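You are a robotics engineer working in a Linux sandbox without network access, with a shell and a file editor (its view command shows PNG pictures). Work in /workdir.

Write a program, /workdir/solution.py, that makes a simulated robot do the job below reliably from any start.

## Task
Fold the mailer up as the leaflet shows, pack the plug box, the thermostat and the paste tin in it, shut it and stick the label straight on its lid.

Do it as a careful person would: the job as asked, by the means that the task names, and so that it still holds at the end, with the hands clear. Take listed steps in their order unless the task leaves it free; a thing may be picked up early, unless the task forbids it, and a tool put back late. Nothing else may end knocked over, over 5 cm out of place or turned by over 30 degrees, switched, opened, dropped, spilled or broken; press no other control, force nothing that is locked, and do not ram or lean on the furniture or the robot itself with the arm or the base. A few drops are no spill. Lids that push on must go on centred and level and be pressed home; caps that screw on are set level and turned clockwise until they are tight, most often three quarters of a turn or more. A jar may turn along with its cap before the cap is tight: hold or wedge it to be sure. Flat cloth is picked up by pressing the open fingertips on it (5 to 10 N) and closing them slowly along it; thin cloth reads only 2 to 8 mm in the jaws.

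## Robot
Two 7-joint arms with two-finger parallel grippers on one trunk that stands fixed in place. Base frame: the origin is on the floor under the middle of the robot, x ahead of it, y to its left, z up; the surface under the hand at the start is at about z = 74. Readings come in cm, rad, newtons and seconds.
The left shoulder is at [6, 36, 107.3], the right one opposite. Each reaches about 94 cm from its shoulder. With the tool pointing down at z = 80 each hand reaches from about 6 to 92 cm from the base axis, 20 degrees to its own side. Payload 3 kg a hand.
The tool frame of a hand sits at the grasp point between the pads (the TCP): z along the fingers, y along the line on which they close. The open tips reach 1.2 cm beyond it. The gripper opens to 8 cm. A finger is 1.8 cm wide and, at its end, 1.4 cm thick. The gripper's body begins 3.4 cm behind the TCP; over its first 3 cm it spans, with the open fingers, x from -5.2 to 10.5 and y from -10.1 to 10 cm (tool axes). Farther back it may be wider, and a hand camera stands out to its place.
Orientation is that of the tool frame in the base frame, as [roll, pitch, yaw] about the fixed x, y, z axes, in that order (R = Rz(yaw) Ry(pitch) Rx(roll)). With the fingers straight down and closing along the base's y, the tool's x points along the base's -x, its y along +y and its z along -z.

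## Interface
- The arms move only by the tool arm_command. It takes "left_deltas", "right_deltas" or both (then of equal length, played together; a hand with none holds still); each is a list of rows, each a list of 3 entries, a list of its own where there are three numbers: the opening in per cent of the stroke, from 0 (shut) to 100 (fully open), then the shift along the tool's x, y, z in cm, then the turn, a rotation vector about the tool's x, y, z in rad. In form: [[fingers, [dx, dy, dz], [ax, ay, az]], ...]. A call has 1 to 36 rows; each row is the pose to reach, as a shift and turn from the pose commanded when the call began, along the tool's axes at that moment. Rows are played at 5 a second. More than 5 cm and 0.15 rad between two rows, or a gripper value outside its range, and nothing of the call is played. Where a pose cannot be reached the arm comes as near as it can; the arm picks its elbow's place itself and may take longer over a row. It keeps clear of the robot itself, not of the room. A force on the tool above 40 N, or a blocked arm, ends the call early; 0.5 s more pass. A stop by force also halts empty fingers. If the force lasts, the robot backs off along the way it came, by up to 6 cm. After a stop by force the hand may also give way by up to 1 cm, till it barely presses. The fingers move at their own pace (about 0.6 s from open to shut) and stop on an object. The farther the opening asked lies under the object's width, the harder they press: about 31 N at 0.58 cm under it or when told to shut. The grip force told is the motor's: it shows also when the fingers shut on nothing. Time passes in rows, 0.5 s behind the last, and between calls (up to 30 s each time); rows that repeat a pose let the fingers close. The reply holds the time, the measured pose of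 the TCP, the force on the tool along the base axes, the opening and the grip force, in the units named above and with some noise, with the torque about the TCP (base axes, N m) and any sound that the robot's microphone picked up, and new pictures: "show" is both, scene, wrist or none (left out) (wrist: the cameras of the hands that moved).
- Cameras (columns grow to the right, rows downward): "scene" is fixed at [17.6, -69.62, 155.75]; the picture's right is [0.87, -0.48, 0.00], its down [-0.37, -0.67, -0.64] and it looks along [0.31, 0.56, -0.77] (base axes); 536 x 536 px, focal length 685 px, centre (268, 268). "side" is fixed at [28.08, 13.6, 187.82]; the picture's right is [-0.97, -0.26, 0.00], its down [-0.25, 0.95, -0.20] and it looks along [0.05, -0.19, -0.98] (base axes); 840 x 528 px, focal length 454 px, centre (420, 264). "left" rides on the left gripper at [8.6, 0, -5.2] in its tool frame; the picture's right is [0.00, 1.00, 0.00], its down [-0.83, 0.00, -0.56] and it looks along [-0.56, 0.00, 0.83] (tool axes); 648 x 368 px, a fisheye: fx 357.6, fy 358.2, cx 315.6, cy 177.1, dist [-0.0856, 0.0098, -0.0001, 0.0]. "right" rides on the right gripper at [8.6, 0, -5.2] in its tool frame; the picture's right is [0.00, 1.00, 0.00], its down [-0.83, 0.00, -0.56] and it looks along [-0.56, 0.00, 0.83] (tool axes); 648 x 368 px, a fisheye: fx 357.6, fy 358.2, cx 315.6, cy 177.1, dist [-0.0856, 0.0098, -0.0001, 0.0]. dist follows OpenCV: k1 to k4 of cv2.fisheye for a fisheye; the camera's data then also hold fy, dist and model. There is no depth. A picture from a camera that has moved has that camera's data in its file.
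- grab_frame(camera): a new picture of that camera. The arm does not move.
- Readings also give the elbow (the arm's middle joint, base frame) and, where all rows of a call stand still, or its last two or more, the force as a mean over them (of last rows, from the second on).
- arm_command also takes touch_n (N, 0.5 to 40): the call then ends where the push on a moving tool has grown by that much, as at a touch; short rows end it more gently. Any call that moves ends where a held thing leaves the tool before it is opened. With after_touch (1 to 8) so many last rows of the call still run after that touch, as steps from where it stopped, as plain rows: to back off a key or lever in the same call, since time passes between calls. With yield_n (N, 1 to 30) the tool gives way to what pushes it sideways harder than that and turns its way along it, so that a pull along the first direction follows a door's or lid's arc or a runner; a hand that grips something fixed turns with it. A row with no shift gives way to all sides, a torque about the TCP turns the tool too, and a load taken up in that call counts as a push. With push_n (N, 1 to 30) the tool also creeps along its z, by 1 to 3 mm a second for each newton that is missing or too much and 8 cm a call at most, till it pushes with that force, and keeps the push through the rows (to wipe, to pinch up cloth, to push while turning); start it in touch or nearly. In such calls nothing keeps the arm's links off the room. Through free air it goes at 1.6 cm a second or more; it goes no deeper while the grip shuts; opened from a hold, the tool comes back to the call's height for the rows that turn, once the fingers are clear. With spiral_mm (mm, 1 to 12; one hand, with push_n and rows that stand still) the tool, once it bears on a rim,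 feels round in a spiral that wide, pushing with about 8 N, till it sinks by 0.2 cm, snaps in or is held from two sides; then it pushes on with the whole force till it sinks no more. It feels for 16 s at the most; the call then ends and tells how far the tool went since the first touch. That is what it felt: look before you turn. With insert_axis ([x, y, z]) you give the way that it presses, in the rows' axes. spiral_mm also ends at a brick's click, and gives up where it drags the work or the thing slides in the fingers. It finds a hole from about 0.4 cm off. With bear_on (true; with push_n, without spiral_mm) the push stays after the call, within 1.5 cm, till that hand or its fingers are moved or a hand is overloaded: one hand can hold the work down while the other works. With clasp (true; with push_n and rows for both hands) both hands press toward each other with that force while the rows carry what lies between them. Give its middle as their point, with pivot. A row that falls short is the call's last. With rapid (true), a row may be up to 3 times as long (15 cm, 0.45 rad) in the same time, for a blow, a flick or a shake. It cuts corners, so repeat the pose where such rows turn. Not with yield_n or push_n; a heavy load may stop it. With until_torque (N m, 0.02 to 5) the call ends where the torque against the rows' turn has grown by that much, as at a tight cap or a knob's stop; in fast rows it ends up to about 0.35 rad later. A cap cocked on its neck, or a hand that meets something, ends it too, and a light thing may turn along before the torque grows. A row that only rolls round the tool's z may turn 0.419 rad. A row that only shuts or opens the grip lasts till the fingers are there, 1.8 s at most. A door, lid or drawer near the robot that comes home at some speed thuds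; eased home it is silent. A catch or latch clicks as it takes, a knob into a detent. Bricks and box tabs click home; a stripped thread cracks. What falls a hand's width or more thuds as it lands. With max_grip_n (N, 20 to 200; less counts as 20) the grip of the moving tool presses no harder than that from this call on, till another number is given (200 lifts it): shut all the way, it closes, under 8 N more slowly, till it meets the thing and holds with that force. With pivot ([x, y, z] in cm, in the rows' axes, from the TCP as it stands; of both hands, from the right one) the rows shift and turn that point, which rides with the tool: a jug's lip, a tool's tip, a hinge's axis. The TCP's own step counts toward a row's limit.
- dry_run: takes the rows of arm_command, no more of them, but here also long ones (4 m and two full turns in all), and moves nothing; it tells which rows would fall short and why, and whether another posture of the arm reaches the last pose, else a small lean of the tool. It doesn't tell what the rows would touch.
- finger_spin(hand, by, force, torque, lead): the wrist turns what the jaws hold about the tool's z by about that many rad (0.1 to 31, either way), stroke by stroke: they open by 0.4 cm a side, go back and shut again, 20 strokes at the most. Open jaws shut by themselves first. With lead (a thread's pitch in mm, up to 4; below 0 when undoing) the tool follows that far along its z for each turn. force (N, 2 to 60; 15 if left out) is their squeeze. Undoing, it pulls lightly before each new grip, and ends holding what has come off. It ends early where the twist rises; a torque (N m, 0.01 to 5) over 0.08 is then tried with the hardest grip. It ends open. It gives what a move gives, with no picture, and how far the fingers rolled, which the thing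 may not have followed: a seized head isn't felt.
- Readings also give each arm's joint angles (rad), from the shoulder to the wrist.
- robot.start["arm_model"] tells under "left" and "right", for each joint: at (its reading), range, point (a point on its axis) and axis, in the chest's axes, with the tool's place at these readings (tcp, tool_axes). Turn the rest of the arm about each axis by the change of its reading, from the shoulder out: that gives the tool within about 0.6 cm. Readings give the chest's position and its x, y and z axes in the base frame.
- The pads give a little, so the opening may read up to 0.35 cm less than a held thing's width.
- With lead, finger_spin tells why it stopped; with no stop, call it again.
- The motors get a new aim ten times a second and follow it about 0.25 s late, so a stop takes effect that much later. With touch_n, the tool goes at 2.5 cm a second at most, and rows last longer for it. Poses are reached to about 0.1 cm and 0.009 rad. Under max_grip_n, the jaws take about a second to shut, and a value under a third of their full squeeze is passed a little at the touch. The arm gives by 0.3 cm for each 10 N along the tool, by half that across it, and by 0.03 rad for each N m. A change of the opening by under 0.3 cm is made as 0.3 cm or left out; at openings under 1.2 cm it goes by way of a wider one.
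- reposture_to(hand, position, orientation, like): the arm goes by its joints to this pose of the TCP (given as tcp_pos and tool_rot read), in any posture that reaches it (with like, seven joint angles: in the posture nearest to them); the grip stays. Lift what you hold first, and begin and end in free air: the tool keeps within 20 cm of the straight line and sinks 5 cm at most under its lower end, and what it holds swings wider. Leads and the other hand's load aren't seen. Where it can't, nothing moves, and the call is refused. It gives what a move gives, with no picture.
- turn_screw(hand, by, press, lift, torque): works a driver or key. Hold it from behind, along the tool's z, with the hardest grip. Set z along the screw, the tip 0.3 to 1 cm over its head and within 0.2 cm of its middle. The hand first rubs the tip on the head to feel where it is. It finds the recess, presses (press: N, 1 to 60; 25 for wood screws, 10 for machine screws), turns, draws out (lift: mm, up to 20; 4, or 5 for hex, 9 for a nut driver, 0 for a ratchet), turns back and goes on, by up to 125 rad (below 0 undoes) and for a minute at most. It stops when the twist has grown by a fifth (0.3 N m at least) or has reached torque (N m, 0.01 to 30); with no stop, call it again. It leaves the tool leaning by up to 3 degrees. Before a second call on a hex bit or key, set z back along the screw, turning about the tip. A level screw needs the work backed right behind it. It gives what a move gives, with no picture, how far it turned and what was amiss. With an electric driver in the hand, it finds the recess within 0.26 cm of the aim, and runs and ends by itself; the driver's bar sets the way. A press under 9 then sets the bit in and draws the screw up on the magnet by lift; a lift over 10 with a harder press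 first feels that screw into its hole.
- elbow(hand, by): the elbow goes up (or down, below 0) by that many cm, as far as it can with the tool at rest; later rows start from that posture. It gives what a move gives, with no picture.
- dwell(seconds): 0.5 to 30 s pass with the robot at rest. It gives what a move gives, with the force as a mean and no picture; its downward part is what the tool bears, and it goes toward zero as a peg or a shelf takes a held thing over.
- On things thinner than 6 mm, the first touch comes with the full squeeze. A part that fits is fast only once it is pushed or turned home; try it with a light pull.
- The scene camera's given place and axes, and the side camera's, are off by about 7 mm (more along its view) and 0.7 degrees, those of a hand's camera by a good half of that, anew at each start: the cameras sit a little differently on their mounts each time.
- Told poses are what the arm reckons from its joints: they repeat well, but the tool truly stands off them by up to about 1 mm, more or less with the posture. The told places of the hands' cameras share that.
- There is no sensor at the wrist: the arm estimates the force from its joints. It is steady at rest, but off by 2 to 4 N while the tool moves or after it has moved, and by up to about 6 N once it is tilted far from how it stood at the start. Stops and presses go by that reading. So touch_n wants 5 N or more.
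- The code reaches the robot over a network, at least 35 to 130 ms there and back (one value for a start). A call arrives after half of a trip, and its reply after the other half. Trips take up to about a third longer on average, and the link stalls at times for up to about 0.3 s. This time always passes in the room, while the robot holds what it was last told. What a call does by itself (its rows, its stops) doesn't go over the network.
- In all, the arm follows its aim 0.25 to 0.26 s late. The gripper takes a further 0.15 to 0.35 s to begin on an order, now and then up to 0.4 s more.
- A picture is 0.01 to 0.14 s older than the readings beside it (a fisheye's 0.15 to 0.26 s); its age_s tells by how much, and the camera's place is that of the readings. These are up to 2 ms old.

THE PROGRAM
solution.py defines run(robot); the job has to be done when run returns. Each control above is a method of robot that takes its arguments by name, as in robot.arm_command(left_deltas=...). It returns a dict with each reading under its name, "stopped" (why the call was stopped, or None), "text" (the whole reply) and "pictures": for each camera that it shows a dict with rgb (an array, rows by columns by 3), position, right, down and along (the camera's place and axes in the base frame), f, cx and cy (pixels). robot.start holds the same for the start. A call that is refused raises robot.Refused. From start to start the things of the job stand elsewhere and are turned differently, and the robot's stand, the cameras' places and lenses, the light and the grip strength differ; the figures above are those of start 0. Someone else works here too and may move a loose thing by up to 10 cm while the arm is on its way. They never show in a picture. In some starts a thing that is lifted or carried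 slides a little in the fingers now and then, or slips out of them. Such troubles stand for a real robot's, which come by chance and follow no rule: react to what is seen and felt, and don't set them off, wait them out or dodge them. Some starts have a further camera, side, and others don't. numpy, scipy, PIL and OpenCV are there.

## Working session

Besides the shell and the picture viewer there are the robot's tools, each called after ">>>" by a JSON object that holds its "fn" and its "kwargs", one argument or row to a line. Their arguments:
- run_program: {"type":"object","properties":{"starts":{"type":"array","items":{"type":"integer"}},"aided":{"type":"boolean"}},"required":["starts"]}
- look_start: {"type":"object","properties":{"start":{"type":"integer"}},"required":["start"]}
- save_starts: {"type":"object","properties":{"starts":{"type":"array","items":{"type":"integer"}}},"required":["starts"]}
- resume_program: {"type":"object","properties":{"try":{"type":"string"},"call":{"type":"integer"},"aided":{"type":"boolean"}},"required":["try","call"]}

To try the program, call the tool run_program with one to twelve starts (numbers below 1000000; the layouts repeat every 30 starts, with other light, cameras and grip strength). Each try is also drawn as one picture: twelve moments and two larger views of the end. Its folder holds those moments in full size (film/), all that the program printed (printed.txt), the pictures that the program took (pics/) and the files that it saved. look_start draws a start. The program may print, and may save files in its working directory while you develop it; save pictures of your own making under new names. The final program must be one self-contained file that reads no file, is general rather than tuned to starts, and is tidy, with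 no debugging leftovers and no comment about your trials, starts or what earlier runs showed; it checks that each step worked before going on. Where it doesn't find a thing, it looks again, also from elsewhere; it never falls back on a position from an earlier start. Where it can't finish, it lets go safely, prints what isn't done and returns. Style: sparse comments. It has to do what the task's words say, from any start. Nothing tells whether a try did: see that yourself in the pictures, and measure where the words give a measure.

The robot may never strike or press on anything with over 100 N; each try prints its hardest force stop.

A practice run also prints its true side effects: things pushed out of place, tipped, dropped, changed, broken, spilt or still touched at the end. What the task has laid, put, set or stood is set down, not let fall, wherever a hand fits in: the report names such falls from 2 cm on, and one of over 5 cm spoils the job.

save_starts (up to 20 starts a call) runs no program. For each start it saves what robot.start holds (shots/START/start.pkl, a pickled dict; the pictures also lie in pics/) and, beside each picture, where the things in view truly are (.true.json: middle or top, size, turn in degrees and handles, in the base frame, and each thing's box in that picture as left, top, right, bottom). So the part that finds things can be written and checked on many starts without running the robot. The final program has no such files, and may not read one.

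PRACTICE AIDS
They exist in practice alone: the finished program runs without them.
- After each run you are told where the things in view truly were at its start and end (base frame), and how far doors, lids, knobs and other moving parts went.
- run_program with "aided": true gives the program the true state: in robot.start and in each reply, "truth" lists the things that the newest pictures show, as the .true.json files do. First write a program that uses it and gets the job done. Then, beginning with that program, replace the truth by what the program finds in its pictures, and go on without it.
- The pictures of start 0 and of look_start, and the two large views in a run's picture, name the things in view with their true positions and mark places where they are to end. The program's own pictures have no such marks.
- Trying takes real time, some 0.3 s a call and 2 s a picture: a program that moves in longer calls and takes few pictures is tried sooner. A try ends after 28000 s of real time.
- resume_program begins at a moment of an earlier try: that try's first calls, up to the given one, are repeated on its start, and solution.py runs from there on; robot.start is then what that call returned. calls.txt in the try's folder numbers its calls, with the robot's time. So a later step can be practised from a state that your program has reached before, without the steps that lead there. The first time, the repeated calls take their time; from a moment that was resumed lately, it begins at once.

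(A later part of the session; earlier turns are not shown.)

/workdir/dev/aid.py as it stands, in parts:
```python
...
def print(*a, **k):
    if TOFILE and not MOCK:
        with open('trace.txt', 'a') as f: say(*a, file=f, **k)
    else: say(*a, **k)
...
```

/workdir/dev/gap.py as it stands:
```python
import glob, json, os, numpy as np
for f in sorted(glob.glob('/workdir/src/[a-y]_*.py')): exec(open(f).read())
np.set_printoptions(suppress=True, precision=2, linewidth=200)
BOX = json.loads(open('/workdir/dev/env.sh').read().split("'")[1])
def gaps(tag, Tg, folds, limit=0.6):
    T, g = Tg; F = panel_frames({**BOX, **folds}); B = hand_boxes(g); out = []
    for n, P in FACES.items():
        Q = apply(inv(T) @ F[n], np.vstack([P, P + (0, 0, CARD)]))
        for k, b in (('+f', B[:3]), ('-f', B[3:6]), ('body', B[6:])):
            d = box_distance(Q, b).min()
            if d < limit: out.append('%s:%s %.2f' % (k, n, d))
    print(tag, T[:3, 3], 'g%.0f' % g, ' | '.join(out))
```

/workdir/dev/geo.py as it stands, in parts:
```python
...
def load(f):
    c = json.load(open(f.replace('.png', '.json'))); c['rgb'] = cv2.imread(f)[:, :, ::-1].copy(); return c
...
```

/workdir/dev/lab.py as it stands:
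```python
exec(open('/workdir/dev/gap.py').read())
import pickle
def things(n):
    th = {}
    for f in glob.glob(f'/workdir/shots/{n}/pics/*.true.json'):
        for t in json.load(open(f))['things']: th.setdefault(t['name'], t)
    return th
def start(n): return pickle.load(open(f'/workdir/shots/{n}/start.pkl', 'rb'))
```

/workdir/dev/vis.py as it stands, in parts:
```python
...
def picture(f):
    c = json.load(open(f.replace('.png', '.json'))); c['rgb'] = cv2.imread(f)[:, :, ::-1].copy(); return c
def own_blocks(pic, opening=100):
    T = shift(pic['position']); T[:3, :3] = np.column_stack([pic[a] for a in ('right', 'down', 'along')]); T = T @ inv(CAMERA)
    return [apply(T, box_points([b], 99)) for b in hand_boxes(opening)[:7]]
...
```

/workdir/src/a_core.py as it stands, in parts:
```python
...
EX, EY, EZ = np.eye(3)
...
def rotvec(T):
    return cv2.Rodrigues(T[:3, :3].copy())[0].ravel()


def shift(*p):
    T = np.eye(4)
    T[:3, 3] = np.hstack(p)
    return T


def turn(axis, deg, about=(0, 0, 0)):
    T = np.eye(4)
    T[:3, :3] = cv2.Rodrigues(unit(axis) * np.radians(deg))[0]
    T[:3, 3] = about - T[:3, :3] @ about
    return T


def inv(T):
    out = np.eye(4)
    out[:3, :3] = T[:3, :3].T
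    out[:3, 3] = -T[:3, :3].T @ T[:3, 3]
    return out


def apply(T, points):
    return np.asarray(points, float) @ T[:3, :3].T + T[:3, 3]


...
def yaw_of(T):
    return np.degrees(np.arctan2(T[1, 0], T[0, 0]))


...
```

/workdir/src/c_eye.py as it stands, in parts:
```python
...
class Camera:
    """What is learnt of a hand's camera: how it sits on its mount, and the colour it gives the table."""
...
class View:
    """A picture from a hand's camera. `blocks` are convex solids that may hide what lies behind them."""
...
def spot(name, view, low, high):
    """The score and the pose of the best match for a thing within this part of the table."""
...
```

```bash
cd /workdir; for n in 31 36; do echo == $n; sed -n '/^L1[7-9]/,$p' runs/104_start$n/trace.txt | cut -c1-210; done
```

```text
== 31
L17: box [50.8  9.3] -88.3 z-0.05 t0 |   moved -0.2 -0.0 -0.5 err -0.07 0.03 -0.1 share 1.00 left back ear:90/80
pinched: box [50.8  9.3] -88.3 z-0.05 t0 |lid=-1 LW=0 | l [-12.42   6.38  15.36] F[ 1 -1  4] w0.27 | r [  8.52 -10.86   3.45] F[ 3 -2 25] w2.38
L18: box [51.   9.3] -89.4 z-0.05 t0 |lid=-16 tuck=83 LW=81   moved -0.1 -0.2 1.1 err -0.21 0.04 -0.5 share 0.99 left back ear:90/80
L19: box [51.   9.3] -89.4 z-0.05 t0 |   moved -0.2 0.0 -0.5 err -0.16 -0.00 -0.3 share 0.99 left back ear:90/80
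42: box [48.6  9.9] -75.5 z-0.05 t0 |lid=22 tuck=83 LW=81 RW=80 RT=95 RI=86 | l [-2.45 -0.94 14.83] F[1 5 8] w8.00 | r [ 8.98 -7.6   7.6 ] F[ 2 -4 19] w7.96
STOP stopped in row 4 (left hand): the force on the tool passed its limit at 50 N (the readings are from 
STOP stopped in row 4 (left hand): the force on the tool passed its limit at 50 N (the readings are from 
STOP stopped in row 4 (left hand): the force on the tool passed its limit at 50 N (the readings are from 
STOP stopped in row 4 (left hand): the force on the tool passed its limit at 50 N (the readings are from 
end: box [46.1  9.2] -70.7 z-0.05 t0 |front=90 lid=5 tuck=111 | l [-1.98  3.47 14.87] F[-1  0  5] w4.76 | r [ 8.73 -5.33  7.17] F[ 3 -1  3] w8.00
== 36
L17: box [53.3  6.3] -90.6 z-0.05 t0 |   moved -0.1 0.0 -0.0 err 0.03 0.20 0.4 share 1.00 left back ear:90/81
pinched: box [53.4  6.4] -90.6 z-0.05 t0 |lid=-1 LW=0 | l [-12.28   6.43  15.26] F[0 0 1] w0.29 | r [  8.9  -10.78   3.47] F[ 2 -2 24] w2.42
L18: box [53.4  6.4] -90.6 z-0.05 t0 |lid=-15 tuck=82 LW=84   moved 0.1 0.1 0.4 err -0.02 0.16 -0.2 share 0.99 left back ear:90/81
L19: box [53.4  6.4] -90.6 z-0.05 t0 |   moved -0.0 0.2 -0.2 err 0.06 0.21 0.2 share 0.99 left back ear:90/81
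42: box [53.3  6.5] -89.4 z-0.05 t0 |lid=36 tuck=82 LW=87 RW=88 RT=92 RI=89 | l [-2.37 -3.71 14.64] F[-2  2  2] w8.00 | r [ 9.99 -7.5   7.53] F[ 2 -3 20] w7.96
59: box [53.2  6.6] -88.3 z-0.05 t0 |lid=52 tuck=121 LW=88 RW=89 | l [-2.31 -1.87 11.39] F[ 0 -1  5] w5.05 | r [ 9.95 -7.56  7.54] F[ 2 -2 20] w7.96
69: box [53.2  6.6] -88.3 z-0.05 t0 |lid=60 tuck=116 LW=88 RW=89 | l [-2.25 -1.76  9.73] F[ 0 -2  6] w6.67 | r [ 9.95 -7.55  7.54] F[ 2 -1 20] w7.98
down: box [53.2  6.6] -88.3 z-0.05 t0 |lid=83 tuck=71 LW=89 RW=89 | l [-2.29 -2.57  8.44] F[-1 -3  7] w7.96 | r [ 9.95 -7.56  7.55] F[ 2 -1 20] w7.98
off: box [53.2  6.6] -88.3 z-0.05 t0 |lid=51 tuck=75 LW=88 RW=89 | l [-2.33 -2.49 13.02] F[0 1 0] w8.00 | r [ 9.95 -7.55  7.55] F[ 2 -1 19] w7.98
on: box [54.5  6.2] -95.1 z-0.05 t0 |lid=86 tuck=54 LW=89 RW=89 | l [-1.66 -5.08  8.53] F[-2 -4 10] w0.00 | r [10.5  -7.4   7.48] F[ 2  4 19] w8.00
pressed: box [54.6  6.2] -95.1 z-0.05 t0 |lid=87 tuck=46 LW=89 RW=89 | l [-1.66 -5.16  8.38] F[-3 -7 13] w0.00 | r [10.5  -7.5   7.47] F[ 2  4 20] w8.00
shut: box [54.6  6.2] -95.1 z-0.05 t0 |lid=74 tuck=66 LW=89 RW=89 | l [-1.7  -5.13 10.98] F[0 1 1] w0.00 | r [10.5  -7.5   7.47] F[ 2  3 19] w8.00
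L20: box [54.6  6.2] -95.1 z-0.05 t0 |lid=55   moved -0.0 -1.0 4.8 err 0.02 0.08 0.1 share 0.77 left back ear:90/81 tuck:90/66 lid:90/55
shut: box [54.6  6.2] -95.1 z-0.05 t0 |front=91 | r [10.52 -7.51  7.46] F[ 2  3 20] w8.00
L21: box [54.5  6.2] -95.8 z-0.05 t0 |   moved 0.0 0.2 0.7 err 0.04 0.09 -0.1 share 0.73 left back ear:90/81 tuck:90/66 lid:90/55
hard [0.05 1.16 2.9 ] yaw 0.5 tilt 29 [0.  5.7] 0.04
off [ 0.    2.47 12.2 ] yaw 0.5 tilt 74 [ 6.7 17.7] 0.04
above [-0.03  3.68 11.  ] yaw -0.2 tilt 75 [ 5.6 16.5] 0.04
laid [-0.05  0.96  2.8 ] yaw -0.2 tilt 14 [0.1 5.5] 0.04
pinned [-0.06  1.06  2.7 ] yaw -0.2 tilt 13 [0.1 5.3] 0.04
free [-0.02 -0.34  0.4 ] yaw -0.2 tilt 6 [0.  0.8] 2.06
pressed [ 0.02 -2.65  3.1 ] yaw -7.2 tilt 29 [0.2 5.9] 0.0
L22: box [51.6  6.4] -103.3 z-0.05 t0 |lid=60   moved -0.4 3.0 7.5 err -0.04 0.08 0.0 share 0.87 left back ear:90/81 tuck:90/66 lid:90/60
```

```bash
cd /workdir && for n in 38 30; do echo == $n; sed -n '/^L1[9]/,$p' runs/104_start$n/trace.txt | cut -c1-200; done; grep -h -E 'OVERRIDE|STOP' runs/104*/trace.txt | cut -c1-120 | sort | uniq -c
```

```text
== 38
L19: box [51.3  6.1] -92.9 z-0.05 t0 |   moved 0.0 0.1 -0.4 err 0.16 0.15 -0.1 share 0.99 left back ear:90/82
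42: box [51.3  6.1] -92.3 z-0.05 t0 |lid=37 tuck=83 LW=87 RW=88 | l [-2.39 -3.89 14.61] F[ 1 -1  1] w8.00 | r [ 9.98 -7.68  7.53] F[ 2 -6 20] w7.93
59: box [51.2  6.2] -91.7 z-0.05 t0 |lid=53 tuck=118 LW=88 RW=89 | l [-2.28 -2.08 11.41] F[ 2 -3  1] w5.13 | r [10.03 -7.61  7.53] F[ 2 -6 21] w7.96
69: box [51.2  6.2] -91.7 z-0.05 t0 |lid=62 tuck=115 LW=88 RW=89 | l [-2.23 -1.93  9.74] F[-1 -3  5] w6.50 | r [10.04 -7.6   7.52] F[ 2 -5 22] w7.96
down: box [51.2  6.2] -91.1 z-0.05 t0 |lid=85 tuck=94 LW=89 RW=89 | l [-2.32 -2.7   8.29] F[ 0 -1  3] w7.97 | r [ 9.97 -7.68  7.52] F[ 2 -5 21] w7.96
off: box [51.2  6.2] -91.1 z-0.05 t0 |lid=76 tuck=101 LW=89 RW=89 | l [-2.35 -2.72 12.95] F[-1 -2 -1] w8.00 | r [ 9.96 -7.68  7.52] F[ 1 -4 20] w7.97
on: box [51.2  6.2] -91.1 z-0.05 t0 |lid=88 tuck=92 LW=89 RW=89 | l [-1.89 -3.68  8.23] F[ 1 -3  1] w0.00 | r [ 9.97 -7.67  7.51] F[ 2 -4 21] w7.97
pressed: box [51.2  6.2] -91.1 z-0.05 t0 |lid=92 tuck=88 LW=89 RW=89 | l [-1.87 -3.65  7.62] F[-3 -5 13] w0.00 | r [ 9.98 -7.66  7.51] F[ 2 -4 20] w7.98
shut: box [51.2  6.2] -91.1 z-0.05 t0 |lid=91 tuck=88 LW=89 RW=89 | l [-1.87 -3.68 10.1 ] F[ 1 -2 -3] w0.00 | r [ 9.96 -7.64  7.54] F[ 2 -4 20] w7.98
L20: box [51.2  6.2] -91.1 z-0.05 t0 |lid=81 tuck=97   moved 0.3 0.2 -1.8 err 0.10 0.12 -0.6 share 1.00 left back ear:90/82 lid:90/81
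shut: box [51.2  6.2] -91.1 z-0.05 t0 |front=89 | r [ 9.99 -7.63  7.53] F[ 2 -3 20] w7.98
L21: box [51.2  6.2] -91.1 z-0.05 t0 |   moved 0.1 0.1 -0.6 err 0.13 0.10 -0.6 share 1.00 left back ear:90/82 lid:90/81
hard [ 0.16 -0.51  2.2 ] yaw -1.5 tilt 73 [0.  4.3] 2.35
off [ 0.16  2.09 12.6 ] yaw -1.5 tilt 73 [ 8.9 16.3] 2.31
above [ 0.27  3.11 11.4 ] yaw -1.3 tilt 73 [ 7.7 15.2] 2.3
laid [ 0.2  -0.99  2.1 ] yaw -1.3 tilt 72 [0.1 4.1] 2.26
pinned [ 0.2  -0.99  2.  ] yaw -1.3 tilt 72 [0.1 4. ] 2.24
free [ 0.24 -5.79  6.4 ] yaw -2.3 tilt 70 [ 2.8 10.1] 2.17
STOP stopped in row 4 (right hand): the force on the tool passed its limit at 47 N (the readings are from
STOP stopped in row 4 (right hand): the force on the tool passed its limit at 47 N (the readings are from
STOP stopped in row 4 (right hand): the force on the tool passed its limit at 47 N (the readings are from
STOP stopped in row 4 (right hand): the force on the tool passed its limit at 47 N (the readings are from
end: box [47.9  7.3] -94.0 z-0.05 t0 |front=89 lid=91 tuck=89 | r [ 2.56  4.43 10.62] F[ 2 -1  2] w0.08
== 30
L19: box [46.4 10.9] -88.9 z-0.05 t0 |   moved -0.2 0.1 0.1 err 0.02 -0.04 0.3 share 0.99 left back ear:90/80
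42: box [46.3 11. ] -87.7 z-0.05 t0 |lid=37 tuck=82 LW=87 RW=88 | l [-2.44 -3.97 14.59] F[0 0 3] w8.01 | r [ 9.87 -7.56  7.59] F[ 2 -4 19] w7.93
59: box [46.2 11. ] -87.1 z-0.05 t0 |lid=54 tuck=119 LW=88 RW=88 | l [-2.4  -2.16 11.36] F[ 0 -1  4] w4.94 | r [ 9.83 -7.54  7.58] F[ 2 -3 19] w7.93
69: box [46.2 11. ] -87.1 z-0.05 t0 |lid=63 tuck=113 LW=88 RW=89 | l [-2.4  -2.05  9.68] F[-2 -3  7] w6.55 | r [ 9.84 -7.53  7.58] F[ 2 -3 19] w7.93
down: box [46.2 11. ] -87.1 z-0.05 t0 |lid=85 tuck=94 LW=89 RW=89 | l [-2.47 -2.77  8.29] F[-1 -3  6] w7.93 | r [ 9.84 -7.52  7.58] F[ 2 -3 19] w7.93
off: box [46.2 11. ] -87.1 z-0.05 t0 |lid=77 tuck=100 LW=89 RW=89 | l [-2.42 -2.74 13.02] F[1 0 1] w7.96 | r [ 9.8  -7.52  7.56] F[ 2 -3 21] w7.93
on: box [46.2 11. ] -87.1 z-0.05 t0 |lid=88 tuck=92 LW=89 RW=89 | l [-1.94 -3.74  8.16] F[-1 -2  3] w0.00 | r [ 9.87 -7.53  7.56] F[ 3 -2 20] w7.96
pressed: box [46.2 11. ] -87.1 z-0.05 t0 |lid=92 tuck=88 LW=89 RW=89 | l [-1.93 -3.7   7.63] F[-3 -2 13] w0.00 | r [ 9.87 -7.52  7.56] F[ 3 -1 19] w7.96
shut: box [46.2 11. ] -87.1 z-0.05 t0 |lid=91 tuck=88 LW=89 RW=89 | l [-2.   -3.79 10.23] F[-1  1  1] w0.00 | r [ 9.86 -7.52  7.56] F[ 3 -2 19] w7.96
L20: box [46.2 11. ] -87.1 z-0.05 t0 |   moved 0.1 0.2 -1.4 err -0.03 0.01 0.1 share 0.98 left back ear:90/80
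shut: box [46.2 11.1] -87.1 z-0.05 t0 |front=89 | r [ 9.97 -7.51  7.55] F[ 3 -2 19] w7.93
L21: box [46.2 11. ] -87.1 z-0.05 t0 |   moved -0.0 0.0 0.1 err -0.02 -0.01 -0.0 share 0.99 left back ear:90/80
hard [-0.09  2.11  1.9 ] yaw 0.0 tilt 3 [0.  3.8] 0.05
off [-0.06  3.23 10.3 ] yaw 0.0 tilt 74 [ 4.8 15.8] 0.05
above [-0.05  4.36  9.2 ] yaw 0.1 tilt 75 [ 3.7 14.7] 0.05
laid [0.02 1.76 1.8 ] yaw -0.9 tilt 0 [0.  3.7] 0.05
pinned [0.02 1.76 1.8 ] yaw -0.9 tilt 0 [0.  3.6] 0.05
free [0.06 0.55 0.  ] yaw -0.9 tilt 0 [-0.1  0.1] 2.03
pressed [ 0.06  0.55 -0.2 ] yaw -0.9 tilt 2 [-0.4  0.1] 0.0
L22 [46.08 11.1 ] -87.76612541420351 0.8901098901098901
      1 STOP right hand out of reach, approached as far as the arm can: row 13 (row 13: the arm would meet the ot
      4 STOP stopped in row 4 (left hand): the force on the tool passed its limit at 50 N (the readings are from 
      4 STOP stopped in row 4 (right hand): the force on the tool passed its limit at 47 N (the readings are from
      1 STOP stopped in row 5 (left hand): the held thing left the tool; the commanded pose is now the measured o
```

```bash
cd /workdir && cat dev/sheet.py; ls runs/104_start38/pics | tail -32 | tr '\n' ' '; echo; ls runs/104_start37/pics | tail -12 | tr '\n' ' '; ls runs/104_start37/film; tail -n 12 runs/104_start37/calls.txt; tail -n 4 runs/104_start33/trace.txt | cut -c1-200
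```

```text
"""python dev/sheet.py RUN out.png n1 n2 ... : contact sheet of a run's pictures"""
import sys, glob, cv2, numpy as np
run = glob.glob('/workdir/runs/%s*' % sys.argv[1])[0]; ims = []
for n in sys.argv[3:]:
    f = glob.glob(run + '/pics/%s_*.png' % n.zfill(3))[0]; im = cv2.imread(f)
    if 'side' in f: im = im[60:428, 150:798]
    elif 'scene' in f: im = cv2.resize(im[120:420, 0:528], (648, 368))
    cv2.putText(im, f.split('/')[-1][:-4], (5, 18), 0, .6, (0, 255, 255), 2); ims.append(im)
if len(ims) % 2: ims.append(ims[0] * 0)
cv2.imwrite('/workdir/pics/' + sys.argv[2], np.vstack([np.hstack(ims[i:i + 2]) for i in range(0, len(ims), 2)]))
608_left.json 608_left.png 610_side.json 610_side.png 616_left.json 616_left.png 617_left.json 617_left.png 618_left.json 618_left.png 619_scene.json 619_scene.png 620_scene.json 620_scene.png 621_left.json 621_left.png 625_right.json 625_right.png 632_right.json 632_right.png 634_right.json 634_right.png 637_right.json 637_right.png 641_right.json 641_right.png 646_right.json 646_right.png 649_right.json 649_right.png 662_side.json 662_side.png 
459_left.json 459_left.png 462_left.json 462_left.png 468_side.json 468_side.png 469_scene.json 469_scene.png 470_left.json 470_left.png 471_right.json 471_right.png 00_0s.png
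01_75s.png
02_123s.png
03_219s.png
04_341s.png
05_430s.png
06_495s.png
07_529s.png
08_628s.png
09_736s.png
10_770s.png
11_785s.png
417 774.4 s arm_command
418 775.5 s dwell
419 775.6 s grab_frame
420 776.6 s arm_command
421 780.0 s arm_command
422 781.7 s arm_command
423 783.1 s arm_command
424 784.7 s arm_command
425 784.8 s grab_frame
426 784.9 s grab_frame
427 785.0 s grab_frame
428 785.1 s grab_frame
L3: box [45.3 16.1] -90.0 z0.05 t0 |LBE=81   moved 0.1 0.2 0.4 err 0.07 0.15 0.1 share 1.00
L4: box [45.5 16.1] -90.0 z0.05 t0 |front=82 LO=25   moved 0.1 -0.1 0.1 err -0.01 0.06 0.0 share 0.97
STOP right hand out of reach, approached as far as the arm can: row 13 (row 13: the arm would meet the ot
end: box [45.5 16.1] -90.0 z0.05 t0 |front=90 LO=20 | l [-7.3  -6.08  6.04] F[ 1 -1 -1] w0.26 | r [14.   -6.95 19.73] F[ 0 -1  0] w0.00
```

```bash
cd /workdir && python dev/sheet.py 104_start38 a.png 625 632 634 637 && python dev/sheet.py 104_start37 b.png 462 470 469 468; tail -n 2 runs/104_start37/trace.txt | cut -c1-200
```

```text
STOP stopped in row 5 (left hand): the held thing left the tool; the commanded pose is now the measured o
end: box [50.7 13.4] -90.6 z-0.05 t0 |LBE=90 <heard: thud>
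```

View /workdir/pics/a.png

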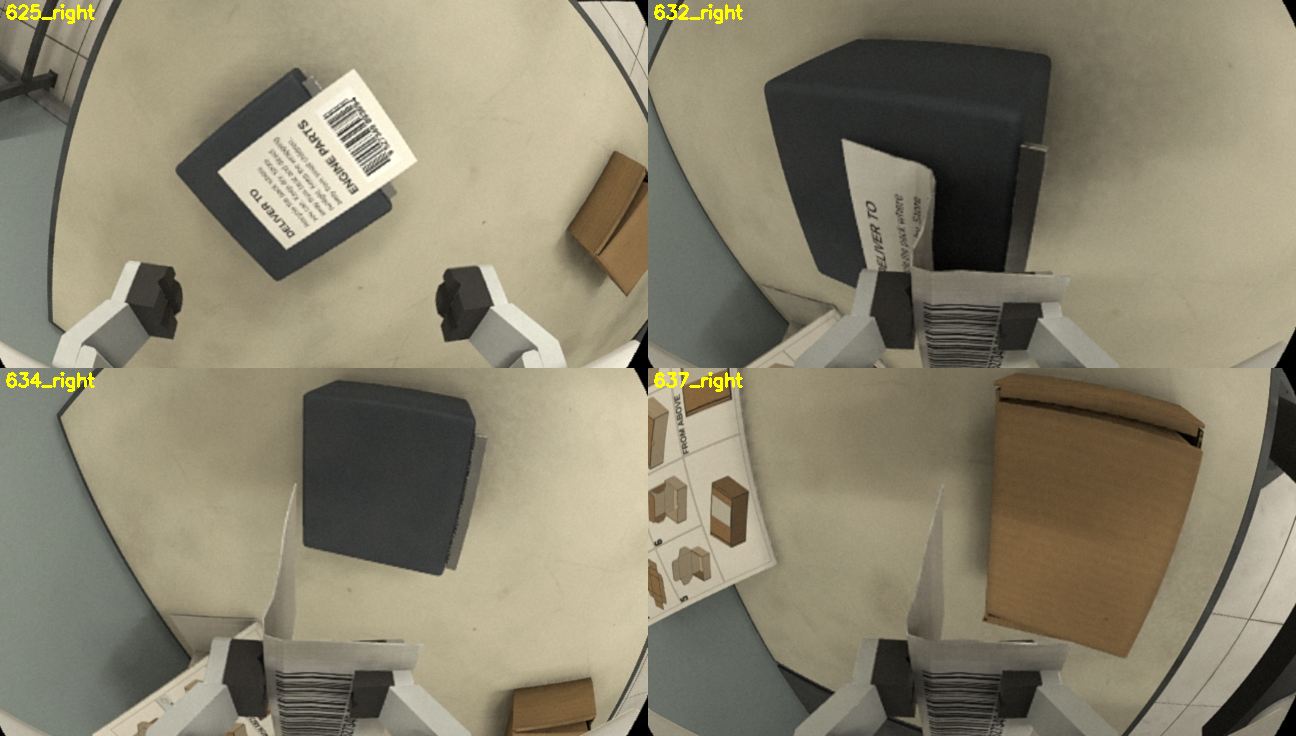

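View /workdir/pics/b.png

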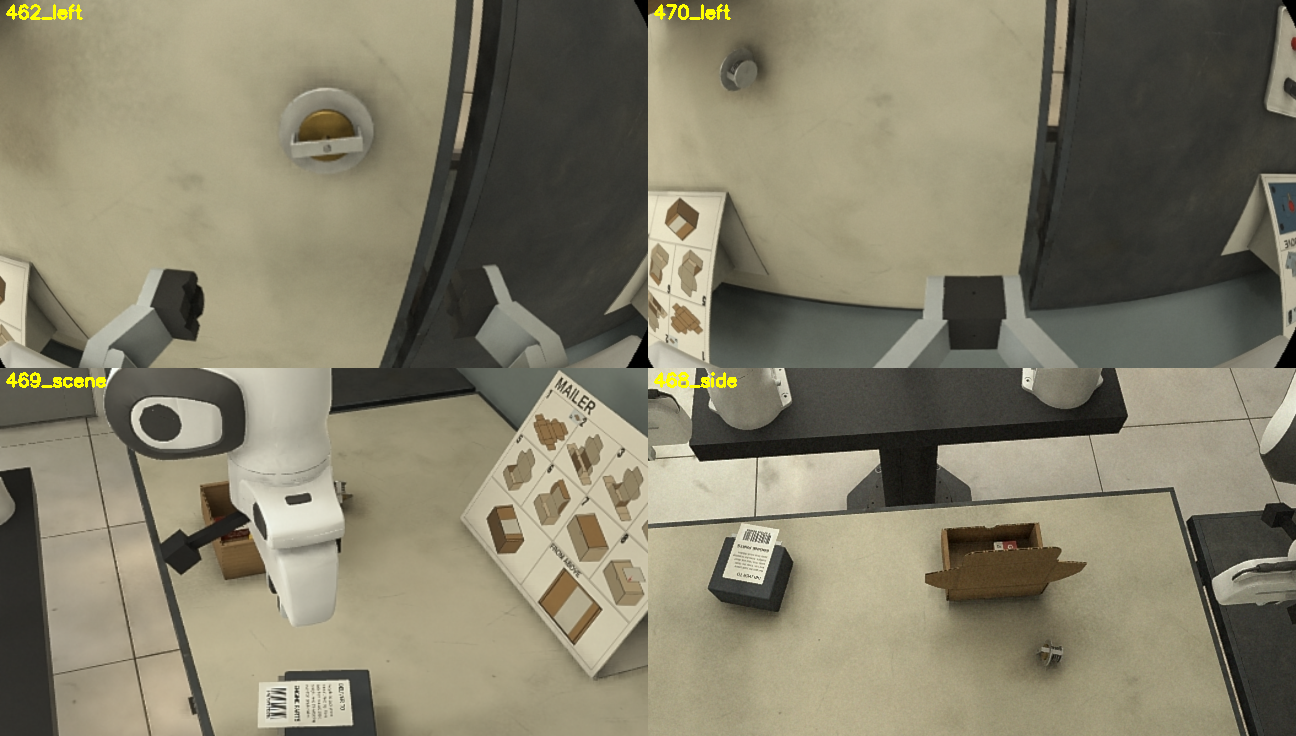

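```bash
cd /workdir
for n in 32 35; do sed -n '/^shut/,$p' runs/104_start$n/trace.txt | cut -c1-130; done; cat dev/vis.py; cat runs/104_start38/pics/625_right.json | head -c 700; ls runs/104_start38/pics | grep -c true
```

```text
shut: box [50.  22.8] -88.9 z-0.05 t0 |lid=91 tuck=88 LW=89 RW=89 | l [-1.98 -3.89 10.19] F[-1 -2 -3] w0.00 | r [ 9.74 -7.68  7.61
L20: box [50.  22.8] -88.9 z-0.05 t0 |   moved 0.2 0.1 -2.2 err 0.00 -0.14 -0.4 share 0.98 left back ear:90/81
shut: box [50.  22.8] -88.9 z-0.05 t0 |front=89 | r [ 9.77 -7.66  7.61] F[ 0  0 21] w7.99
L21: box [50.  22.8] -88.9 z-0.05 t0 |   moved 0.0 -0.1 -0.4 err -0.00 -0.15 -0.4 share 0.99 left back ear:90/81
hard [0.1  1.97 2.1 ] yaw 0.0 tilt 8 [0.  4.1] 0.03
off [ 0.12  3.14 10.6 ] yaw 0.0 tilt 75 [ 5.1 16.1] 0.03
above [0.16 4.26 9.5 ] yaw 0.3 tilt 75 [ 4. 15.] 0.03
laid [0.12 1.66 1.9 ] yaw 0.3 tilt 5 [-0.1  3.9] 0.03
pinned [0.12 1.66 1.9 ] yaw 0.3 tilt 5 [-0.1  3.9] 0.03
free [ 0.11  0.46 -0.1 ] yaw 0.3 tilt 0 [-0.3  0.1] 2.05
pressed [ 0.11  0.46 -0.2 ] yaw 0.3 tilt 2 [-0.4  0.1] 0.0
L22 [49.95 22.95] -88.97553828236175 0.8947368421052632
shut: box [55.2 20.5] -88.3 z-0.05 t0 |lid=91 tuck=88 LW=89 RW=89 | l [-1.93 -3.57 10.23] F[ 0  1 -1] w0.00 | r [ 9.75 -7.7   7.6 
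L20: box [55.2 20.5] -88.3 z-0.05 t0 |   moved 0.3 0.3 -2.8 err -0.01 -0.05 -0.2 share 1.00
shut: box [55.2 20.5] -88.3 z-0.05 t0 |front=89 | r [ 9.75 -7.69  7.6 ] F[ 0 -1 20] w7.96
L21: box [55.2 20.5] -88.3 z-0.05 t0 |   moved -0.0 -0.0 -0.2 err -0.00 -0.08 -0.3 share 1.00
hard [-0.12  2.1   1.9 ] yaw 0.5 tilt 2 [0.  3.8] 0.04
off [-0.09  3.34 10.3 ] yaw 0.5 tilt 74 [ 4.8 15.8] 0.04
above [-0.08  4.37  9.2 ] yaw 0.5 tilt 75 [ 3.7 14.7] 0.04
laid [-0.05  1.67  1.8 ] yaw 0.5 tilt 2 [-0.1  3.7] 0.04
pinned [-0.05  1.67  1.8 ] yaw 0.5 tilt 0 [0.  3.6] 0.04
free [-0.08  0.47 -0.1 ] yaw 0.5 tilt 1 [-0.2  0.1] 2.04
pressed [-0.08  0.47 -0.1 ] yaw 0.5 tilt 2 [-0.3  0.1] 0.0
L22 [55.11 20.52] -88.3831307419795 0.9052631578947369
exec(open('/workdir/dev/lab.py').read())
import time
def picture(f):
    c = json.load(open(f.replace('.png', '.json'))); c['rgb'] = cv2.imread(f)[:, :, ::-1].copy(); return c
def own_blocks(pic, opening=100):
    T = shift(pic['position']); T[:3, :3] = np.column_stack([pic[a] for a in ('right', 'down', 'along')]); T = T @ inv(CAMERA)
    return [apply(T, box_points([b], 99)) for b in hand_boxes(opening)[:7]]
def survey(run):
    cams = {h: Camera() for h in HANDS}; views = []
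    for h in HANDS:
        vs = [View(p, cams[h], own_blocks(p)) for p in map(picture, [f for f in sorted(glob.glob(f'{run}/pics/*_{h}.png'))[1:4]])]
        learn_table_colour(vs[0]); views += vs
    return cams, views
def draw(view, solids, image=None, reach=3):
    im = view.lens['rgb'][:, :, ::-1].copy() if image is None else cv2.cvtColor(np.uint8(255 * image), 8)
    im = (im * (0.5 + 0.5 * view.clear[..., None])).astype(np.uint8)
    i, j, s = view.outline(solids); c = np.vstack(solids)
    for p in view.project(c[i] + s * (c[j] - c[i])): cv2.circle(im, tuple(np.int32(p * 16)), 10, (0, 0, 255), -1, cv2.LINE_AA, 4)
    return im
{"position": [57.5, -40.17, 104.26], "right": [-0.5036, 0.864, -0.0035], "down": [0.8103, 0.4737, 0.3451], "along": [0.2998, 0.171, -0.9385], "f": 357.6, "cx": 315.6, "cy": 177.1, "fy": 358.2, "dist": [-0.0856, 0.0098, -0.0001, 0.0], "model": "fisheye", "age_s": 0.178}0
```

```bash
cd /workdir && cat dev/l3.py | head -60; for r in 084 085 086 087 088; do echo == $r; cat runs/${r}*/printed.txt | cut -c1-140 | head -14; done
```

```text
PART = 3.8
def label_fork(tab, middle, opening, lap, x=2.0):
    """In the label's frame: the fork with its near pad behind the tab, while the two hinges stand at these angles."""
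    z = vec(0, cos(70), -sin(70))
    edge = vec(x, PART * (0.5 - cos(middle) - cos(tab)), PART * (sin(middle) + sin(tab)))
    return with_pad(tool(vec(0, 0, 0), z, EX), -EY, 0, edge + lap * z, opening)

def run(robot):
    J = Aided(robot); rig = J.rig; h = 'right'
    def tell(tag, F=None, cams=('right', 'side', 'left', 'scene')):
        T = {}
        for c in cams:
            for t in robot.grab_frame(camera=c)['truth']: T.setdefault(t['name'], t)
            if 'label' in T and tag != 'start': break
        t = T.get('label')
        if t and F is not None: print(tag, apply(inv(F), t['centre']), 'yaw %.1f' % (t['yaw'] - yaw_of(F)), 'tilt', t['tilt'], np.array(t['foot_top_z']) - F[2, 3], rig.width(h), ''.join(SOUNDS)); SOUNDS.clear()
        return T
    B = J.box = on_table(52.85, 6.95, -93.9)
    T = tell('start'); L = shift(T['label']['centre']) @ turn(EZ, T['label']['yaw'])
    at = lambda F, *a: (F @ label_fork(*a)[0], a[2])
    M = L @ shift(0, 0, 0.25)
    way = [at(M, a, 0, np.interp(a, (35, 70), (100, 18)), np.interp(a, (0, 45), (1.7, 1.3))) for a in span(-8, 70, 3)]
    first = M @ shift(0, -0.6, 0) @ inv(M) @ way[0][0]
    rig.travel(h, [back_off(first, 5), first] + [P for P, _ in way], 95, 100)
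    rig.go(h, [first, way[0]], step=0.5)
    rig.go(h, way, step=0.2); tell('70', L)
    rig.grip(h, 0, max_grip_n=20); tell('shut', L)
    rig.grip(h, 0, max_grip_n=200); tell('hard', L); print(rig.reply['right_grasp_force'])
    rig.go(h, [shift(L[:3, :3] @ vec(0, 1.5, 3)) @ rig.aim[h], shift(L[:3, :3] @ vec(0, 4, 12)) @ rig.aim[h]], step=0.5); tell('off', L)
    G = B @ shift(2, 0.16, 6.8); down = at(G, 70, 15, 0, 2.0)[0]
    lay = [G @ shift(0, y, z) @ inv(G) @ down for y, z in ((5.5, 9), (5.5, 6.3), (3.2, 5.4), (1.2, 3), (0.3, 1.2), (0, 0))]
    rig.go(h, lay[:1], step=2); rig.go(h, lay[1:], step=0.3); tell('0', G)
    d = vec(cos(150), sin(150), 0); P = B @ tool(vec(-0.5, 4.0, 6.8), -d * sin(35) - EZ * cos(35), d, at=(0.9, 0, TIP))
    rig.travel('left', [shift(B[:3, :3] @ vec(-12, 0, 8)) @ P, shift(0, 0, 1) @ P], 92, 0)
    rig.go('left', [shift(0, 0, 1) @ P], step=1.5)
    for z in (0.6, 0.0, -0.15, -0.3, -0.5):
        rig.go('left', [shift(0, 0, z) @ P], step=0.1); rig.wait(0.6); F = rig.force('left')[2]
        rig.go('left', [shift(0, 0, 1) @ P], step=0.3)
        rig.go(h, [shift(B[:3, :3] @ vec(0, 2.6, 4.6)) @ down], step=0.2); tell('z%.2f F%.1f' % (z, F), G)
        rig.go(h, [down], step=0.2)
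    rig.go(h, [shift(B[:3, :3] @ vec(0, 2.6, 4.6)) @ down], step=0.3); tell('lift', G, ('left',))
    rig.go(h, [shift(B[:3, :3] @ vec(0, 3.6, 6.6)) @ down], step=0.3); tell('lift', G, ('left',)); print(rig.force(h))
    rig.go(h, [shift(B[:3, :3] @ vec(0, 5, 9)) @ down], step=0.3); tell('lift', G, ('left',)); print(rig.force(h))
== 084
shut [0.07 0.86 2.7 ] yaw 0.0 tilt 26 [0.  5.4] F [0.  1.4 2.1] 0.04 28.4 
peel [0.07 0.86 4.6 ] yaw -1.0 tilt 55 [0.  9.2] F [-2.9  1.3  0.6] 0.04 28.2 
off [ 0.26 -0.43 13.6 ] yaw 4.0 tilt 78 [ 8.  19.2] F [-1.7  2.3 -0.6] 0.04 28.1 
above [ 0.23  4.65 10.1 ] yaw 3.9 tilt 77 [ 4.5 15.7] F [-2.1 -0.3  0. ] 0.04 28.5 
touch [0.23 4.65 7.1 ] yaw 3.9 tilt 79 [ 1.5 12.7] F [-1.3  1.6  1.9] 0.04 27.9 
50 [0.21 0.54 5.6 ] yaw 1.9 tilt 79 [ 0.  11.1] F [-0.1  0.1  1.5] 0.04 27.5 
18 [0.01 0.53 3.8 ] yaw 3.9 tilt 44 [-0.1  7.6] F [-1.2  0.9  1.2] 0.04 27.6 
6 [0.11 0.53 3.  ] yaw 3.9 tilt 34 [0.  6.1] F [-2.1  1.7  1.5] 0.04 28.1 
near [0.1  0.63 3.  ] yaw 2.9 tilt 34 [0.  6.1] F [-0.8  0.6  1.5] 0.04 27.9 
True [-0.59  4.17  6.84]
pinned [0.1  0.63 3.  ] yaw 2.9 tilt 37 [0.  6.1] F [ 1.7  1.6 -0.3] 0.04 28.3 
[-0.58  4.18  6.8 ] [-2.7 -1.3  7.4]
open [0.11 0.44 2.9 ] yaw 2.9 tilt 44 [-0.2  5.9] F [-1.4  1.2  1.5] 2.04 0.2 
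out [0.13 0.14 2.5 ] yaw 2.9 tilt 35 [-0.2  5.3] F [-1.   0.9 -0.2] 2.04 0.2 
== 085
s30 [0.07 0.27 1.1 ] yaw 0.0 tilt 0 [0.  2.2] F [-0.7  1.8  0.7] 7.33 0.0 
s48 [0.02 0.36 1.7 ] yaw 0.0 tilt 20 [0.  3.4] F [-0.1  1.   1.1] 5.03 0.0 
s60 [-0.    0.58  2.  ] yaw 0.0 tilt 25 [0.  4.1] F [-0.5  0.7  0.9] 3.43 0.0 
s75 [0.02 0.94 2.5 ] yaw 0.0 tilt 33 [0. 5.] F [-1.2  1.2  0.8] 1.43 0.1 
shut [-0.    0.58  2.  ] yaw 1.0 tilt 20 [0.  4.1] F [-1.3  1.8  1.1] 0.89 27.7 
peel [0.14 0.55 3.9 ] yaw 3.0 tilt 45 [0.  7.9] F [-1.9  1.   0.3] 0.89 28.7 
off [ 0.19  1.05 13.8 ] yaw 4.0 tilt 47 [ 9.7 17.9] F [-0.3  2.   0. ] 0.9 28.1 
off [ 0.19  1.05 13.8 ] yaw 4.0 tilt 47 [ 9.7 17.9] F [-0.3  2.   0. ] 0.9 28.1 
up 3.3000000000000025
0 [0.8  2.09 1.6 ] yaw -8.1 tilt 17 [-0.3  3.4] F [-3.1 -4.4 25.6] 0.94 28.1 
z0.30 F-0.3 [2.75 1.52 2.6 ] yaw -32.1 tilt 41 [-0.2  5.4] F [1.8 1.5 6.7] 0.94 27.5 
z0.03 F-0.6 [2.44 1.6  2.5 ] yaw -29.1 tilt 40 [-0.2  5.3] F [1.5 2.3 6.2] 0.96 27.8 
z-0.05 F-0.9 [2.44 1.6  2.5 ] yaw -29.1 tilt 41 [-0.2  5.3] F [2.6 2.6 5.5] 0.97 27.7 
z-0.15 F1.3 [2.54 1.6  2.6 ] yaw -30.1 tilt 42 [-0.2  5.4] F [1.4 3.8 6.4] 0.98 27.5 
== 086
[0, 0] 31 [0.07 0.27 1.1 ] yaw 0.0 tilt 0 [0.  2.2] 7.98 
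  70 [0.03 1.3  1.8 ] yaw 0.0 tilt 0 [0.  3.7] 1.48 
[0.2, 0] 31 [0.02 0.36 1.2 ] yaw 0.0 tilt 0 [0.  2.4] 7.99 
  70 [0.02 1.53 1.9 ] yaw 0.0 tilt 0 [0.  3.8] 1.39 
[-0.2, 0] 31 [0.03 0.14 1.  ] yaw 0.0 tilt 0 [0.  1.9] 8.0 
  70 [-0.    1.17  1.8 ] yaw 0.0 tilt 0 [0.  3.6] 1.45 
[0, 0.2] 31 [0.07 0.27 1.1 ] yaw 0.0 tilt 0 [0.  2.2] 8.0 
  70 [0.07 0.86 2.5 ] yaw 0.0 tilt 32 [0. 5.] 1.4 
== 087
70 [0.03 1.3  1.9 ] yaw 0.0 tilt 0 [0.  3.7] 1.48 
shut [0.1  2.16 1.8 ] yaw 0.0 tilt 1 [0.  3.7] 0.04 
hard [0.02 2.11 1.8 ] yaw 0.0 tilt 0 [0.  3.6] 0.04 
27.8
off [ 0.02  3.28 10.2 ] yaw 0.0 tilt 74 [ 4.7 15.7] 0.04 
0 [0.02 1.83 1.6 ] yaw 0.9 tilt 1 [-0.2  3.4] 0.04 
z0.60 F-2.3 [0.02 3.24 3.9 ] yaw -0.1 tilt 68 [-0.1  8. ] 0.04 
z0.00 F-0.9 [0.13 3.14 3.7 ] yaw -0.1 tilt 70 [-0.6  8. ] 0.02 
z-0.15 F3.9 [-0.06  3.03  3.3 ] yaw 0.9 tilt 62 [-1.4  8. ] 0.04 
z-0.30 F7.1 [0.04 2.94 3.1 ] yaw 0.9 tilt 62 [-1.7  7.9] 0.02 
z-0.50 F12.2 [-0.06  2.93  3.1 ] yaw 0.9 tilt 61 [-1.7  8. ] 0.02 
lift [-0.06  3.03  3.1 ] yaw 0.9 tilt 63 [-1.9  8. ] 0.02 
lift [0.01 3.44 4.5 ] yaw 1.9 tilt 86 [-0.6  9.7] 0.02 
[-2.4  0.9 -1. ]
== 088
start: box [54.  -5.3] -83.1 z-0.05 t0 | | r [  3.94 -13.35  17.15] F[-1 -2  1] w0.00
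flat 6 moved [0.03 2.98 0.02] [-2.  -0.9  5.9]
after: box [54.2 -3.7] -83.7 z-0.05 t0 | | r [-1.41  2.95  4.35] F[ 0  0 -1] w0.00
   blank [0.2 1.6]
flat 15 moved [-0.05 -2.69  0.  ] [-4.   5.3 14.7]
after: box [54.3 -5.9] -83.1 z-0.05 t0 | | r [0.79 2.79 3.78] F[-3 -2  1] w0.00
   blank [ 0.1 -2.2]
open 6 moved [-0.05  2.97  0.01] [-2.6 -1.5  6.4]
after: box [54.4 -4.5] -83.1 z-0.05 t0 | | r [-1.58  3.16  4.46] F[-1 -1  0] w8.00
   blank [0.1 1.4]
edge 6 moved [-0.04  2.98  0.03] [-0.5 -3.1  6. ]
after: box [54.6 -2.6] -83.7 z0.05 t0 | | r [-1.56  2.96  4.6 ] F[-1  0  0] w0.00
   blank [0.2 1.9]
edge 15 moved [ 0.03 -2.66  0.01] [-2.5  5.3 12.1]
```

```bash
cd /workdir && cat dev/lab.py | head -8; sed -n 1,46p dev/l2.py | grep -n -E 'shift|for ' | head; ls shots | tr '\n' ' '; cat > dev/lerr.py <<'E'
exec(open('/workdir/dev/vis.py').read())
import pickle
for run in sys.argv[1:]:
    d = '/workdir/runs/' + run; n = int(run.split('start')[1]) % 30
    L = pickle.load(open(d + '/log.pkl', 'rb'))[-1]; cam = Camera(); cam.mount, cam.table = L['cams']['right']
    t = [t for f in glob.glob(f'/workdir/shots/{n}/pics/*.true.json') for t in (lambda j: j if isinstance(j, list) else j.get('things', j))(json.load(open(f))) if t['name'] == 'label'][0]
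    T = shift(t['centre']) @ turn(EZ, t['yaw'])
    for f in sorted(glob.glob(d + '/pics/*_right.png'))[-12:]:
        p = picture(f)
        if abs(np.linalg.norm(p['position'] - T[:3, 3]) - 24) < 1 and p['position'][2] > 102:
            v = View(p, cam, own_blocks(p)); s, S = spot('label', v, T[:2, 3] - 13, T[:2, 3] + 13); D = inv(T) @ S
            print(run, f[-13:], t['centre'], 'err', D[:2, 3], round(yaw_of(D), 1), round(s, 2), 'edge', apply(D, (2, -5.7, 0))[1] + 5.7, cam.mount[:3, 3], np.degrees(rotvec(cam.mount))); break
E
python dev/lerr.py 104_start30 104_start32 104_start35 104_start36 104_start38 098_start4
```

```text
exec(open('/workdir/dev/gap.py').read())
import pickle
def things(n):
    th = {}
    for f in glob.glob(f'/workdir/shots/{n}/pics/*.true.json'):
        for t in json.load(open(f))['things']: th.setdefault(t['name'], t)
    return th
def start(n): return pickle.load(open(f'/workdir/shots/{n}/start.pkl', 'rb'))
12:        for c in cams:
13:            for t in robot.grab_frame(camera=c)['truth']: T.setdefault(t['name'], t)
20:    T = tell('start'); L = shift(T['label']['centre']) @ turn(EZ, T['label']['yaw'])
22:    way = [at(L, a, 0, np.interp(a, (25, 75), (100, 18))) for a in span(-6, 75, 3)]
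24:    rig.travel(h, [back_off(first[0], 5), first[0]] + [P for P, _ in way], 95, 100)
28:    rig.go(h, [at(L, 75, b, 0) for b in span(0, 30, 3)]); tell('peel', L)
29:    rig.go(h, [shift(0, 0, 9) @ at(L, 75, 40, 0)[0]], step=0.5); tell('off', L)
30:    G = B @ shift(2, 0.16, 6.8)
31:    lay = [at(G, 75, b, 0) for b in span(50, 0, 3)]
32:    top = shift(B[:3, :3] @ vec(0, 1, 0)) @ at(G, 75, 77, 0)[0]
0 1 10 11 12 13 14 15 16 17 18 19 2 20 21 22 23 24 25 26 27 28 29 3 4 5 6 7 8 9 Traceback (most recent call last):
  File "/workdir/dev/lerr.py", line 3, in <module>
    for run in sys.argv[1:]:
               ^^^
NameError: name 'sys' is not defined. Did you forget to import 'sys'?
```

```bash
cd /workdir && sed -i 's/^import pickle$/import pickle, sys/' dev/lerr.py && python dev/lerr.py 104_start30 104_start32 104_start35 104_start36 104_start38 098_start4; python - <<'E'
import json,glob
for f in glob.glob('/workdir/shots/8/pics/*.true.json'):
    for t in json.load(open(f))['things']:
        if 'label' in t['name']: print(t)
    break
E
grep -n -i 'for \|scoop\|lap' runs/086*/solution.py | tail -12 | cut -c1-200
```

```text
104_start30 688_right.png [39.9, -37.1, 81.5] err [-0.01  0.42] -1.0 0.92 edge 0.3826364395559789 [ 0.04 -0.13 -0.7 ] [-0.03  0.29  0.24]
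104_start32 706_right.png [47.5, -23.5, 81.5] err [ 0.02 -0.07] 0.0 0.94 edge -0.06618630029193096 [ 0.2  -0.27 -0.38] [0.24 0.33 0.22]
104_start35 621_right.png [63.1, -24.0, 81.5] err [-0.07  0.13] 0.5 0.94 edge 0.1450838764271829 [ 0.12 -0.35 -0.56] [-0.2  -0.32 -0.07]
104_start36 651_right.png [61.7, -37.2, 81.5] err [0.04 0.33] -0.5 0.94 edge 0.30832796648408234 [-0.1  -0.11 -0.14] [-0.62  0.41  0.28]
104_start38 625_right.png [64.3, -35.7, 81.5] err [0.06 0.22] -0.5 0.94 edge 0.20210198443775784 [0.15 0.32 0.14] [-0.45  0.5  -0.21]
098_start4 620_right.png [61.1, -30.7, 81.5] err [-0.08  0.24] -0.5 0.94 edge 0.2218430573725838 [ 0.42  0.39 -0.29] [-0.11  0.1  -0.  ]
{'name': 'label', 'centre': [64.3, -35.7, 81.5], 'size': [7.6, 11.4, 0.0], 'yaw': -112.0, 'tilt': 0, 'foot_top_z': [81.4, 81.6], 'box': [592, 234, 641, 292]}
{'name': 'label feeder', 'centre': [66.7, -36.7, 77.7], 'size': [12.0, 11.8, 7.5], 'yaw': -112.0, 'tilt': 0, 'foot_top_z': [74.0, 81.5], 'box': [616, 219, 656, 293]}
980:        if not MOCK: __import__('pickle').dump({k: v for k, v in robot.start.items() if k != 'pictures'}, open('resume.pkl', 'wb'))
988:    for k in range(5):
1009:        for c in cams:
1010:            for t in robot.grab_frame(camera=c)['truth']: T.setdefault(t['name'], t)
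1019:    for k, (dy, dz) in enumerate(((0, 0), (0.2, 0), (-0.2, 0), (0, 0.2), (0, -0.2), (0.35, 0), (-0.35, 0), (0, 0))):
1021:        way = [at(M, a, 0, np.interp(a, (35, 70), (100, 18))) for a in span(-8, 70, 3)]
1023:        if not k: rig.travel(h, [back_off(first[0], 5), first[0]] + [P for P, _ in way], 95, 100)
1028:        rig.go(h, [at(M, a, 0, np.interp(a, (35, 70), (100, 18)), np.interp(a, (0, 60), (1.0, 0))) for a in span(70, -8, 3)], step=0.3)
1031:    rig.go(h, [at(L, 70, b, 0) for b in span(0, 30, 3)]); tell('peel', L)
1034:    lay = [at(G, 70, b, 0) for b in span(50, 0, 3)]
1037:    lay = [(P @ shift(0, 0, up), g) for P, g in lay]; top = top @ shift(0, 0, up)
1045:    for z in (0.3, 0.03, -0.05, -0.15, -0.3):
```

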